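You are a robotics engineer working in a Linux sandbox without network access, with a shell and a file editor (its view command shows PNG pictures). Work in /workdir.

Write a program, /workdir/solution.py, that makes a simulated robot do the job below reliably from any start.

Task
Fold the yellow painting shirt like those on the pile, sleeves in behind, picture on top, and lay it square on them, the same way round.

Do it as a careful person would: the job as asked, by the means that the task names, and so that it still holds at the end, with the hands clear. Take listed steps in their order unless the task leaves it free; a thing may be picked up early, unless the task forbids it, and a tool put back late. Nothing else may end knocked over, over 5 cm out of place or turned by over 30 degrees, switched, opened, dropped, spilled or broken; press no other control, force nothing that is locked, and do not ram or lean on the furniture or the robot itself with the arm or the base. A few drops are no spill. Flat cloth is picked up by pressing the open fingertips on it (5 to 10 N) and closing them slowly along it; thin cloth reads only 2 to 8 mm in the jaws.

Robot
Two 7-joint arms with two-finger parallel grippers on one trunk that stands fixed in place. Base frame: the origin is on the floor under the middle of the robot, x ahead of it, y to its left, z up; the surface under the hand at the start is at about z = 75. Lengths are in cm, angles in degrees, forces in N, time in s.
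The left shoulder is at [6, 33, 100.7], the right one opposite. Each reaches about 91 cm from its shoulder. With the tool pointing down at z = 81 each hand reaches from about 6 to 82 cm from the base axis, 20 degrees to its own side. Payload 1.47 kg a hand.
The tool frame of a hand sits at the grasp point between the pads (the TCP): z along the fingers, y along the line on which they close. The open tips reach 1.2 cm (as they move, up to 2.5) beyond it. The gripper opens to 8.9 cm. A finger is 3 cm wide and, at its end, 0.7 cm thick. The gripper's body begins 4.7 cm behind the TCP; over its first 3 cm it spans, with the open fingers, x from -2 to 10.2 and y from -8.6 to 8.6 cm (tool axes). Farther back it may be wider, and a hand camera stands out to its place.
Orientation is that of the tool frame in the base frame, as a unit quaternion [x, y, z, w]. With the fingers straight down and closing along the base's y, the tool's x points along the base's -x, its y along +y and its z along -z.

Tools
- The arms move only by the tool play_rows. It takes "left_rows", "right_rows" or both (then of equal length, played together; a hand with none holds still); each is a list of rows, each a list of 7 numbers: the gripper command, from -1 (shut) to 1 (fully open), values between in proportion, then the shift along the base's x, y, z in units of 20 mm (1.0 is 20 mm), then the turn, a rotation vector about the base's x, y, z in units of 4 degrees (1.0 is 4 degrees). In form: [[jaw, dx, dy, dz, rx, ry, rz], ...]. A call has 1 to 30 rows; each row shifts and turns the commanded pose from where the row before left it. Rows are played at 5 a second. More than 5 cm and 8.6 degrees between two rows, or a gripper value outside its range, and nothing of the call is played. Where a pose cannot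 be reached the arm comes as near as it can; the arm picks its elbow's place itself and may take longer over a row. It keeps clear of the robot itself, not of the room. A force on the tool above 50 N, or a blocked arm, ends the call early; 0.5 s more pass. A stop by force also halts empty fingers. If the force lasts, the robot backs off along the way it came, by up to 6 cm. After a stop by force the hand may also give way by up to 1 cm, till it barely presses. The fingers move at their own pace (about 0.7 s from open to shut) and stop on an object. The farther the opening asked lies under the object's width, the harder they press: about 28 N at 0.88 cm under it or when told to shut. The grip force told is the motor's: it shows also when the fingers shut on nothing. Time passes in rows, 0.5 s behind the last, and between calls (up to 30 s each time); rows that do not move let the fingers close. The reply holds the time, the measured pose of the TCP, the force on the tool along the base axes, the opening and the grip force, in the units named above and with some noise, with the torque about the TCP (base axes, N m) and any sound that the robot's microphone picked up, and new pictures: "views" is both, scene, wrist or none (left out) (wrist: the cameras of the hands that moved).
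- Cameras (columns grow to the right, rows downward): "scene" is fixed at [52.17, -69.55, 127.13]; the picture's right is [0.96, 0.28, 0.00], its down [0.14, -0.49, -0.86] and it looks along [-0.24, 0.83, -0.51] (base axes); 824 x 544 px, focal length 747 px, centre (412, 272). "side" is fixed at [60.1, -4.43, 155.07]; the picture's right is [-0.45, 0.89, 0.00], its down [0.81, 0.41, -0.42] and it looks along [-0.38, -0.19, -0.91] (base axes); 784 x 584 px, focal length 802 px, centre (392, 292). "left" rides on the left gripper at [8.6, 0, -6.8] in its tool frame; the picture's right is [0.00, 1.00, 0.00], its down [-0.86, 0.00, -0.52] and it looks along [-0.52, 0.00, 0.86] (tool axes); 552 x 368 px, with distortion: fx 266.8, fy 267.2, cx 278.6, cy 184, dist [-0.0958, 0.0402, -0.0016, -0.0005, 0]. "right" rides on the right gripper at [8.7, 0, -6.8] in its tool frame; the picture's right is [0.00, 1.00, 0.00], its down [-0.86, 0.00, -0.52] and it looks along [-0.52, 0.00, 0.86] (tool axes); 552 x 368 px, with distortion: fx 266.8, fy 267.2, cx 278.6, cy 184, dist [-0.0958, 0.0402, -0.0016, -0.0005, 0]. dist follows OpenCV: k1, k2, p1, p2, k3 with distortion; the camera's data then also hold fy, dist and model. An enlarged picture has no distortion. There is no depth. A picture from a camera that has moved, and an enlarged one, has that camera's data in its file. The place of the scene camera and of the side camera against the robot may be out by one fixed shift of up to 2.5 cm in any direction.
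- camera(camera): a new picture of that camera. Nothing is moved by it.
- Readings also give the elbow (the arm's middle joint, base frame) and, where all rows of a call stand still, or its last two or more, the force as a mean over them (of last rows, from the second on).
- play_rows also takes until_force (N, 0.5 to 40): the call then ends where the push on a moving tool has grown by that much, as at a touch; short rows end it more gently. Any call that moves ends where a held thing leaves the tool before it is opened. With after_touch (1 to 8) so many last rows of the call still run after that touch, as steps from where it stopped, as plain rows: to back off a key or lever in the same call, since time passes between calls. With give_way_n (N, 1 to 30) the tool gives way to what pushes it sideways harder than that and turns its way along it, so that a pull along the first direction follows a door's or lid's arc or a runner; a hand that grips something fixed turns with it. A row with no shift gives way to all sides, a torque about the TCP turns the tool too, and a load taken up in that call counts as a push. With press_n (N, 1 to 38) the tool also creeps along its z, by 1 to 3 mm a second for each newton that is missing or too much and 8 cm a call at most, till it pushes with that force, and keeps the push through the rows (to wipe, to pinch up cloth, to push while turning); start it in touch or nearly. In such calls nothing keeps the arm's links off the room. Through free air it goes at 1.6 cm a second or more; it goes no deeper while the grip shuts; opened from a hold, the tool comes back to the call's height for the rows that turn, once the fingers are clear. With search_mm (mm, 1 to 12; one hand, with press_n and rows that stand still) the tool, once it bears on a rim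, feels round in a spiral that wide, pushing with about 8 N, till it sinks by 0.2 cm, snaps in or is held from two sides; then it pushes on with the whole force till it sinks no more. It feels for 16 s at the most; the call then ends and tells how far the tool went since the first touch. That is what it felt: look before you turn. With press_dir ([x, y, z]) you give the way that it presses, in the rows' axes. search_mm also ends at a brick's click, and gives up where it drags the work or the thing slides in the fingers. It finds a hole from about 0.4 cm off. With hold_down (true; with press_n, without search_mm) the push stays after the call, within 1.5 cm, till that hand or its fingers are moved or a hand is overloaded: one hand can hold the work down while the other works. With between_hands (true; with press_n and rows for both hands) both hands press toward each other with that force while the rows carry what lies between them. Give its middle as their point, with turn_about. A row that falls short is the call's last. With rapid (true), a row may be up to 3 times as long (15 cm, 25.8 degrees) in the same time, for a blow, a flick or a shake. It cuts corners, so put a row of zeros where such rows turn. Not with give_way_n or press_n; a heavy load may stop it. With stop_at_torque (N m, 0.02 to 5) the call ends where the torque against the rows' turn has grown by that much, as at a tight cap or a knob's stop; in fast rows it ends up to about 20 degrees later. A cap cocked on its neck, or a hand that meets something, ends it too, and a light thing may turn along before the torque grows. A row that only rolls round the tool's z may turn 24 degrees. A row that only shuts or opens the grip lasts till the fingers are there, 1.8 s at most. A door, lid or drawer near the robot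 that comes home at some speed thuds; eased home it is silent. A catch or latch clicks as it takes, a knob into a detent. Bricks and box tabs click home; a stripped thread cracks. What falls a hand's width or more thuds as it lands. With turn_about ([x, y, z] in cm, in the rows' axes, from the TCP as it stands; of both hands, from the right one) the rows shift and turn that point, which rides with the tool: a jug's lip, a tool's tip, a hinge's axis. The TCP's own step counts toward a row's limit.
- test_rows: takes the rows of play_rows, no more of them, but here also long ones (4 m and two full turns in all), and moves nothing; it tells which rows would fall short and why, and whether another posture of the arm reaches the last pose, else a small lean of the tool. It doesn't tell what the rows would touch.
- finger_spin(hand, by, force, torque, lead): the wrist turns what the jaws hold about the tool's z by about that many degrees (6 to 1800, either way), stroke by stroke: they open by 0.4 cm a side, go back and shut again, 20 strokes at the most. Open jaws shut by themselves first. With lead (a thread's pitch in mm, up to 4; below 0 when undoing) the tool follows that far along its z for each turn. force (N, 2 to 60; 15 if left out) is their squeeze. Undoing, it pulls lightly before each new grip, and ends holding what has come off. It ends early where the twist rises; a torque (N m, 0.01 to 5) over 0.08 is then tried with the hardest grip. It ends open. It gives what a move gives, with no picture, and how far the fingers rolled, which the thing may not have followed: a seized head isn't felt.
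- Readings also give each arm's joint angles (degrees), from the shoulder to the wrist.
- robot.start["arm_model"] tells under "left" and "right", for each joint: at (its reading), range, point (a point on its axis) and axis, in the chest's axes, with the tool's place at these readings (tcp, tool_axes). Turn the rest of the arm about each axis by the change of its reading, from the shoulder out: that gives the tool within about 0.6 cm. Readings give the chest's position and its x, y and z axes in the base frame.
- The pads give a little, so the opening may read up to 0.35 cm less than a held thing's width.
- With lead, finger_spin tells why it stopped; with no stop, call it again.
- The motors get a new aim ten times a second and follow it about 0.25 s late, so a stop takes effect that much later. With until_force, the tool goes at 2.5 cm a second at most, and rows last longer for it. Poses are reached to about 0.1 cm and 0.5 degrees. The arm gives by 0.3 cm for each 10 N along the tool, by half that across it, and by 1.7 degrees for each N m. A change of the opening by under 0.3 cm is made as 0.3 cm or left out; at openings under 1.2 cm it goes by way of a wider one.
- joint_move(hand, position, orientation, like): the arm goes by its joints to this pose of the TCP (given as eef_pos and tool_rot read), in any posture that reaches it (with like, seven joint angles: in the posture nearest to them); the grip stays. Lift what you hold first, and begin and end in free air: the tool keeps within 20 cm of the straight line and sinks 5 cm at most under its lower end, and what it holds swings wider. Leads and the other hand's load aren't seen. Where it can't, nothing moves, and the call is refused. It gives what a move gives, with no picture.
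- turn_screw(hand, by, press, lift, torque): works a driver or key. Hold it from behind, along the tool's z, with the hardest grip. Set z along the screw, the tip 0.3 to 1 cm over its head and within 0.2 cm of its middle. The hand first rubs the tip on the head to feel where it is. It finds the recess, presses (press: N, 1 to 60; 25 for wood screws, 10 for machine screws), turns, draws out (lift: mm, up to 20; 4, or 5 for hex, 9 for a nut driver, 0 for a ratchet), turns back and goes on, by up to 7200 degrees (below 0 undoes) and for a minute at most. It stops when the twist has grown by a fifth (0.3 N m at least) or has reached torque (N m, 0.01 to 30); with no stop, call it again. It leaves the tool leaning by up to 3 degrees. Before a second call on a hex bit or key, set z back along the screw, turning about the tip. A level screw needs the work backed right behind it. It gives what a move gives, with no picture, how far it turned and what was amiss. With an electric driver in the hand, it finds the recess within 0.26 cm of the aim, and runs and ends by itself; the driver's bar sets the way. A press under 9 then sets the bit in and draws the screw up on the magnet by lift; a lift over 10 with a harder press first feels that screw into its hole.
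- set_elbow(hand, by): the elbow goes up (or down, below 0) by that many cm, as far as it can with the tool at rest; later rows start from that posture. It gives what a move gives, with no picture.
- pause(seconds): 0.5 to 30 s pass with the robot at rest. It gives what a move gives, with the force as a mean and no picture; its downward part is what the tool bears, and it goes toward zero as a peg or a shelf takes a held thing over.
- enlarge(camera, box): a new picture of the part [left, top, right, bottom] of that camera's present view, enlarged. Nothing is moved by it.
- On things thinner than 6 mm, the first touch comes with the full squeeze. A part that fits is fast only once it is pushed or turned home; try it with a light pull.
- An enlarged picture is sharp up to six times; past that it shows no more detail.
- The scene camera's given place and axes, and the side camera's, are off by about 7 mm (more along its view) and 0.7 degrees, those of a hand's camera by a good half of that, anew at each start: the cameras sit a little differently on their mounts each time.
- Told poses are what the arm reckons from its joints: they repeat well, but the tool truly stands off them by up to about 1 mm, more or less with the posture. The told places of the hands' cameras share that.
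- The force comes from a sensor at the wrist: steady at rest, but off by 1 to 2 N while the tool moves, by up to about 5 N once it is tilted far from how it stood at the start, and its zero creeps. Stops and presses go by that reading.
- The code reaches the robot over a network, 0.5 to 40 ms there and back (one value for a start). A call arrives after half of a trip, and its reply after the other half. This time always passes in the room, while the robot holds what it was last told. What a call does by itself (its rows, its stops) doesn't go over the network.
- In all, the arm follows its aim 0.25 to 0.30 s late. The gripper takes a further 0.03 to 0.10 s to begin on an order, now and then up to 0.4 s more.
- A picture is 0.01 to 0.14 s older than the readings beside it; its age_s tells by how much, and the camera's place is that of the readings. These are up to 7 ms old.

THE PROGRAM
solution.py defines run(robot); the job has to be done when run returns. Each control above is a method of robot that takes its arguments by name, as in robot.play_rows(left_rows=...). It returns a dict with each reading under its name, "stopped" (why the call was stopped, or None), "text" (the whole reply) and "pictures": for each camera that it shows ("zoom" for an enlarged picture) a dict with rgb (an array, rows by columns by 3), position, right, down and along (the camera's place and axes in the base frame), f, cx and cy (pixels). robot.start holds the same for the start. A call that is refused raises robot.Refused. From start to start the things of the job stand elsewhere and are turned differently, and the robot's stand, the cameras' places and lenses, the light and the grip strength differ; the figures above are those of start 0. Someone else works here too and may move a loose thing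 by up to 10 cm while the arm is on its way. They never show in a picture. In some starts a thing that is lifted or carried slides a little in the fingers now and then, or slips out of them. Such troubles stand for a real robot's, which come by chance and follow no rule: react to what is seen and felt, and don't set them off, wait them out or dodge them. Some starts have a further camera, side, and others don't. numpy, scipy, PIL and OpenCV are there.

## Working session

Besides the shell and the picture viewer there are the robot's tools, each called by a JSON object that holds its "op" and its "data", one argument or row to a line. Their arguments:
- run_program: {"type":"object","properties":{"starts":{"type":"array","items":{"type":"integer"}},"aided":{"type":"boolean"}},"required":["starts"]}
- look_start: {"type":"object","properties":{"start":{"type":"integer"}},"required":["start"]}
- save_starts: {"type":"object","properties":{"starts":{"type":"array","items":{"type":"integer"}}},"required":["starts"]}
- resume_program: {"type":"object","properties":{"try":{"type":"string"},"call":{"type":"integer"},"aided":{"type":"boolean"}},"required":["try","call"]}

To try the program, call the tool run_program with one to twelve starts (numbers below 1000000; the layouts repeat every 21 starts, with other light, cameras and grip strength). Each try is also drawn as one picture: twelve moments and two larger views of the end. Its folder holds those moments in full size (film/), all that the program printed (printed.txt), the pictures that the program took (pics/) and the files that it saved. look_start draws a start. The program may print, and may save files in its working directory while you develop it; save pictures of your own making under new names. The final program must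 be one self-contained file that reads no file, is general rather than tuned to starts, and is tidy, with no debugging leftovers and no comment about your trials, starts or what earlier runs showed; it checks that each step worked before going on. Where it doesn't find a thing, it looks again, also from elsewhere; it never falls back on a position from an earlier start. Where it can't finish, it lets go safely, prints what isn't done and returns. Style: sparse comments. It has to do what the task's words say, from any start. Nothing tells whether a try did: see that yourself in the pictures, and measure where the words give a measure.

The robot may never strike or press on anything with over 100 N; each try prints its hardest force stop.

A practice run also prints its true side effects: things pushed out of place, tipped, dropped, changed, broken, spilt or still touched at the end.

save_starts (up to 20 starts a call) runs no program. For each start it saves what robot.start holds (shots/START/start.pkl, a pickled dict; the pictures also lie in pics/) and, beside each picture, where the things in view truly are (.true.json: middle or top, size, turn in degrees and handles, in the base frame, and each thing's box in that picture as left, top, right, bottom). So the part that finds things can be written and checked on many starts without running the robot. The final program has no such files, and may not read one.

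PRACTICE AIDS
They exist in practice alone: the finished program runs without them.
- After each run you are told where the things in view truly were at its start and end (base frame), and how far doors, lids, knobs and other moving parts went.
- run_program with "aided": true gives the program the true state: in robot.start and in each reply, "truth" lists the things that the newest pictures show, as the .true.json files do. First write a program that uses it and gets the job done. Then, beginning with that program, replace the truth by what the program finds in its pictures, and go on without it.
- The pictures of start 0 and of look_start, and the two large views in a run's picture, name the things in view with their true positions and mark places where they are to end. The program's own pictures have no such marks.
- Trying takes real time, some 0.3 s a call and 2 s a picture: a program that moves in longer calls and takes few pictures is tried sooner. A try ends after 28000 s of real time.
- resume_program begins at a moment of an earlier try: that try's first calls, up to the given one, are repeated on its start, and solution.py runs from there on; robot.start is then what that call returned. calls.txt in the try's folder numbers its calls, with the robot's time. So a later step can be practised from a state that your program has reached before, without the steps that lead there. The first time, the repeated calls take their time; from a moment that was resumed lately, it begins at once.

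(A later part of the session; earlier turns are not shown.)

View /workdir/pics/b.png

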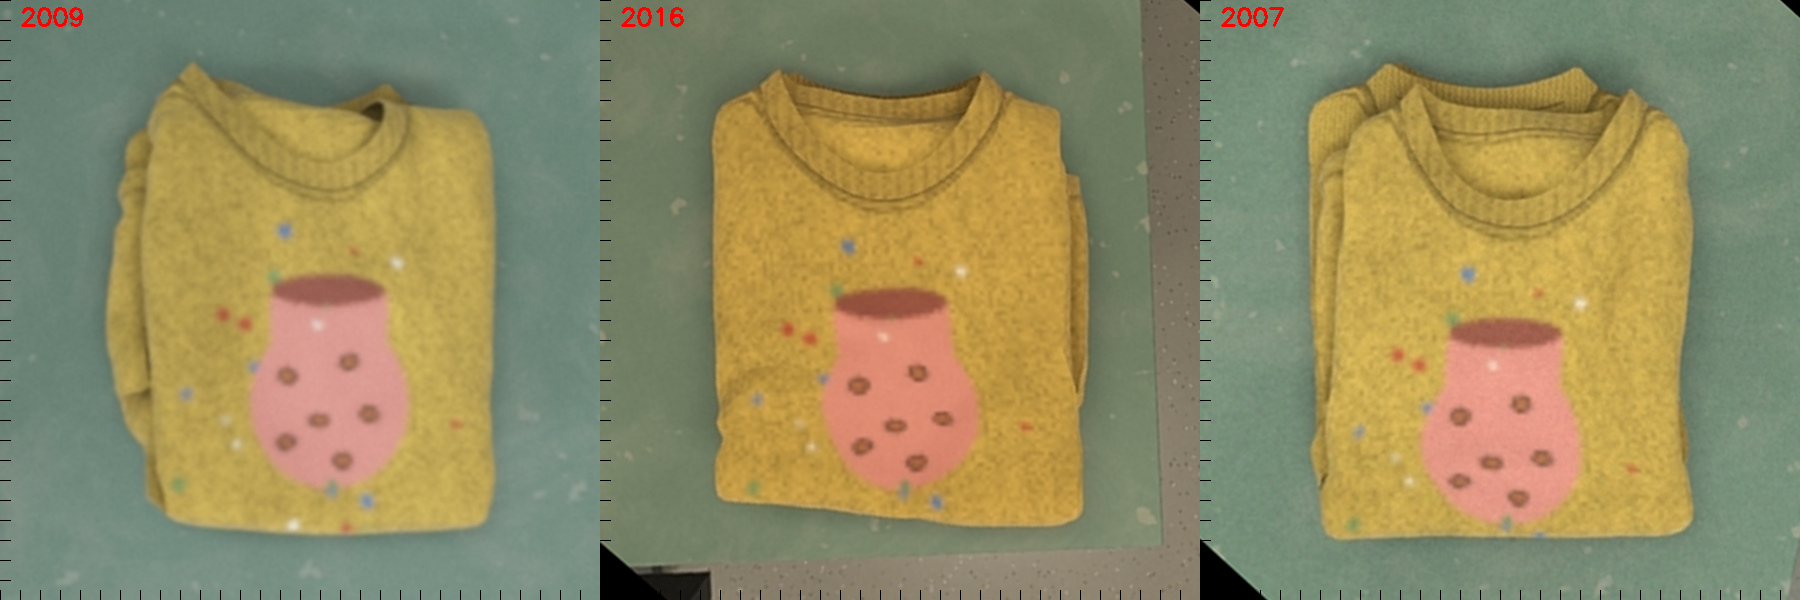

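View /workdir/pics/a.png

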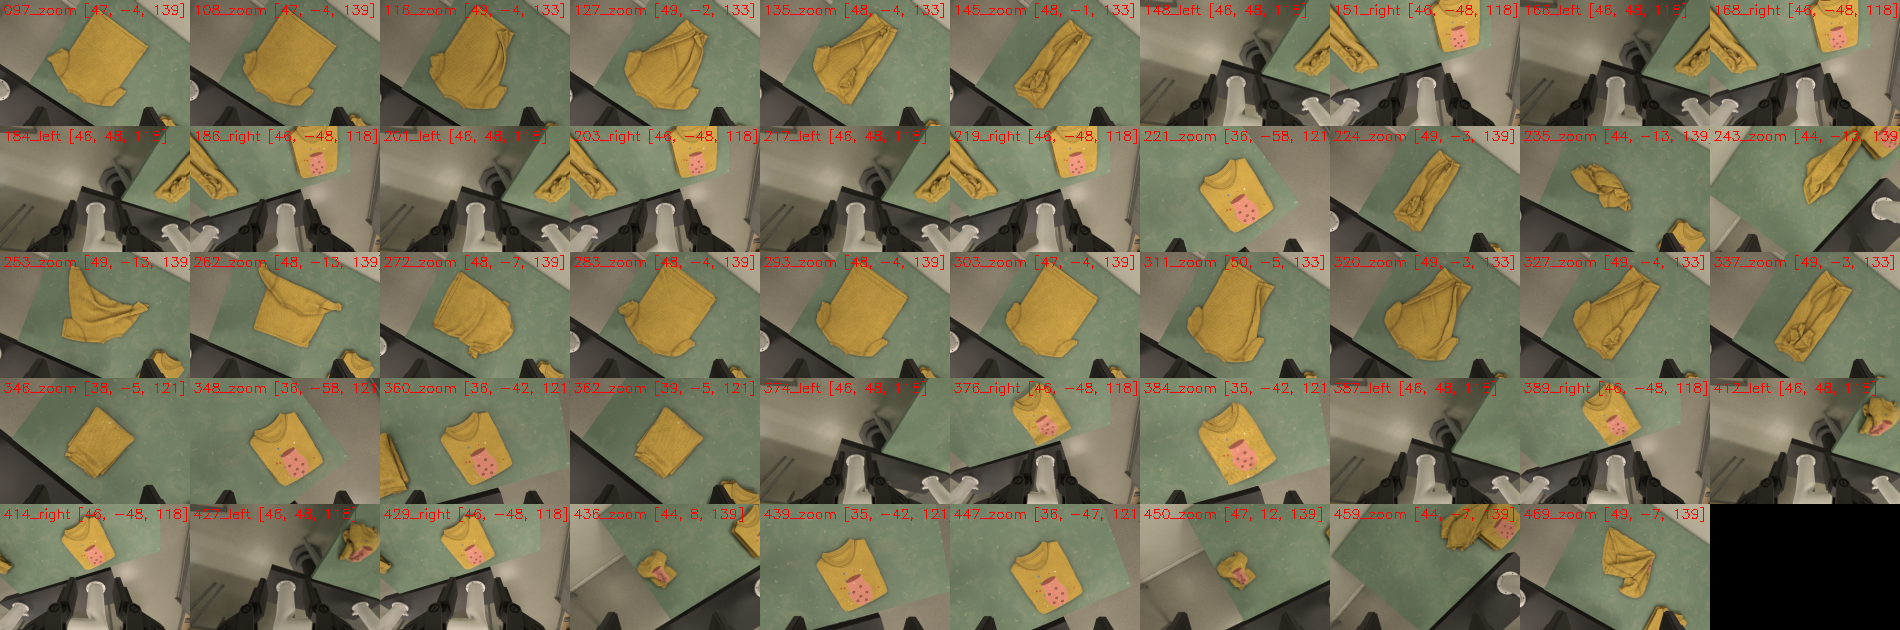

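```bash
cd /workdir; cmp solution.py runs/079_start2016/solution.py && echo "same as tested"; grep -n "^import\|^from" solution.py; grep -n -i -E "start [0-9]|trial|debug|log\(|open\(" solution.py
```

```text
same as tested
2:import contextlib
3:import itertools
5:import cv2
6:import numpy as np
7:from scipy.spatial.transform import Rotation
388:    red, green, blue = np.log(np.moveaxis(cv2.GaussianBlur(rgb.astype(np.float32), (0, 0), 0.8), -1, 0) + 4)
389:    clipped = (red > np.log(254)) & (green < np.log(239))
```

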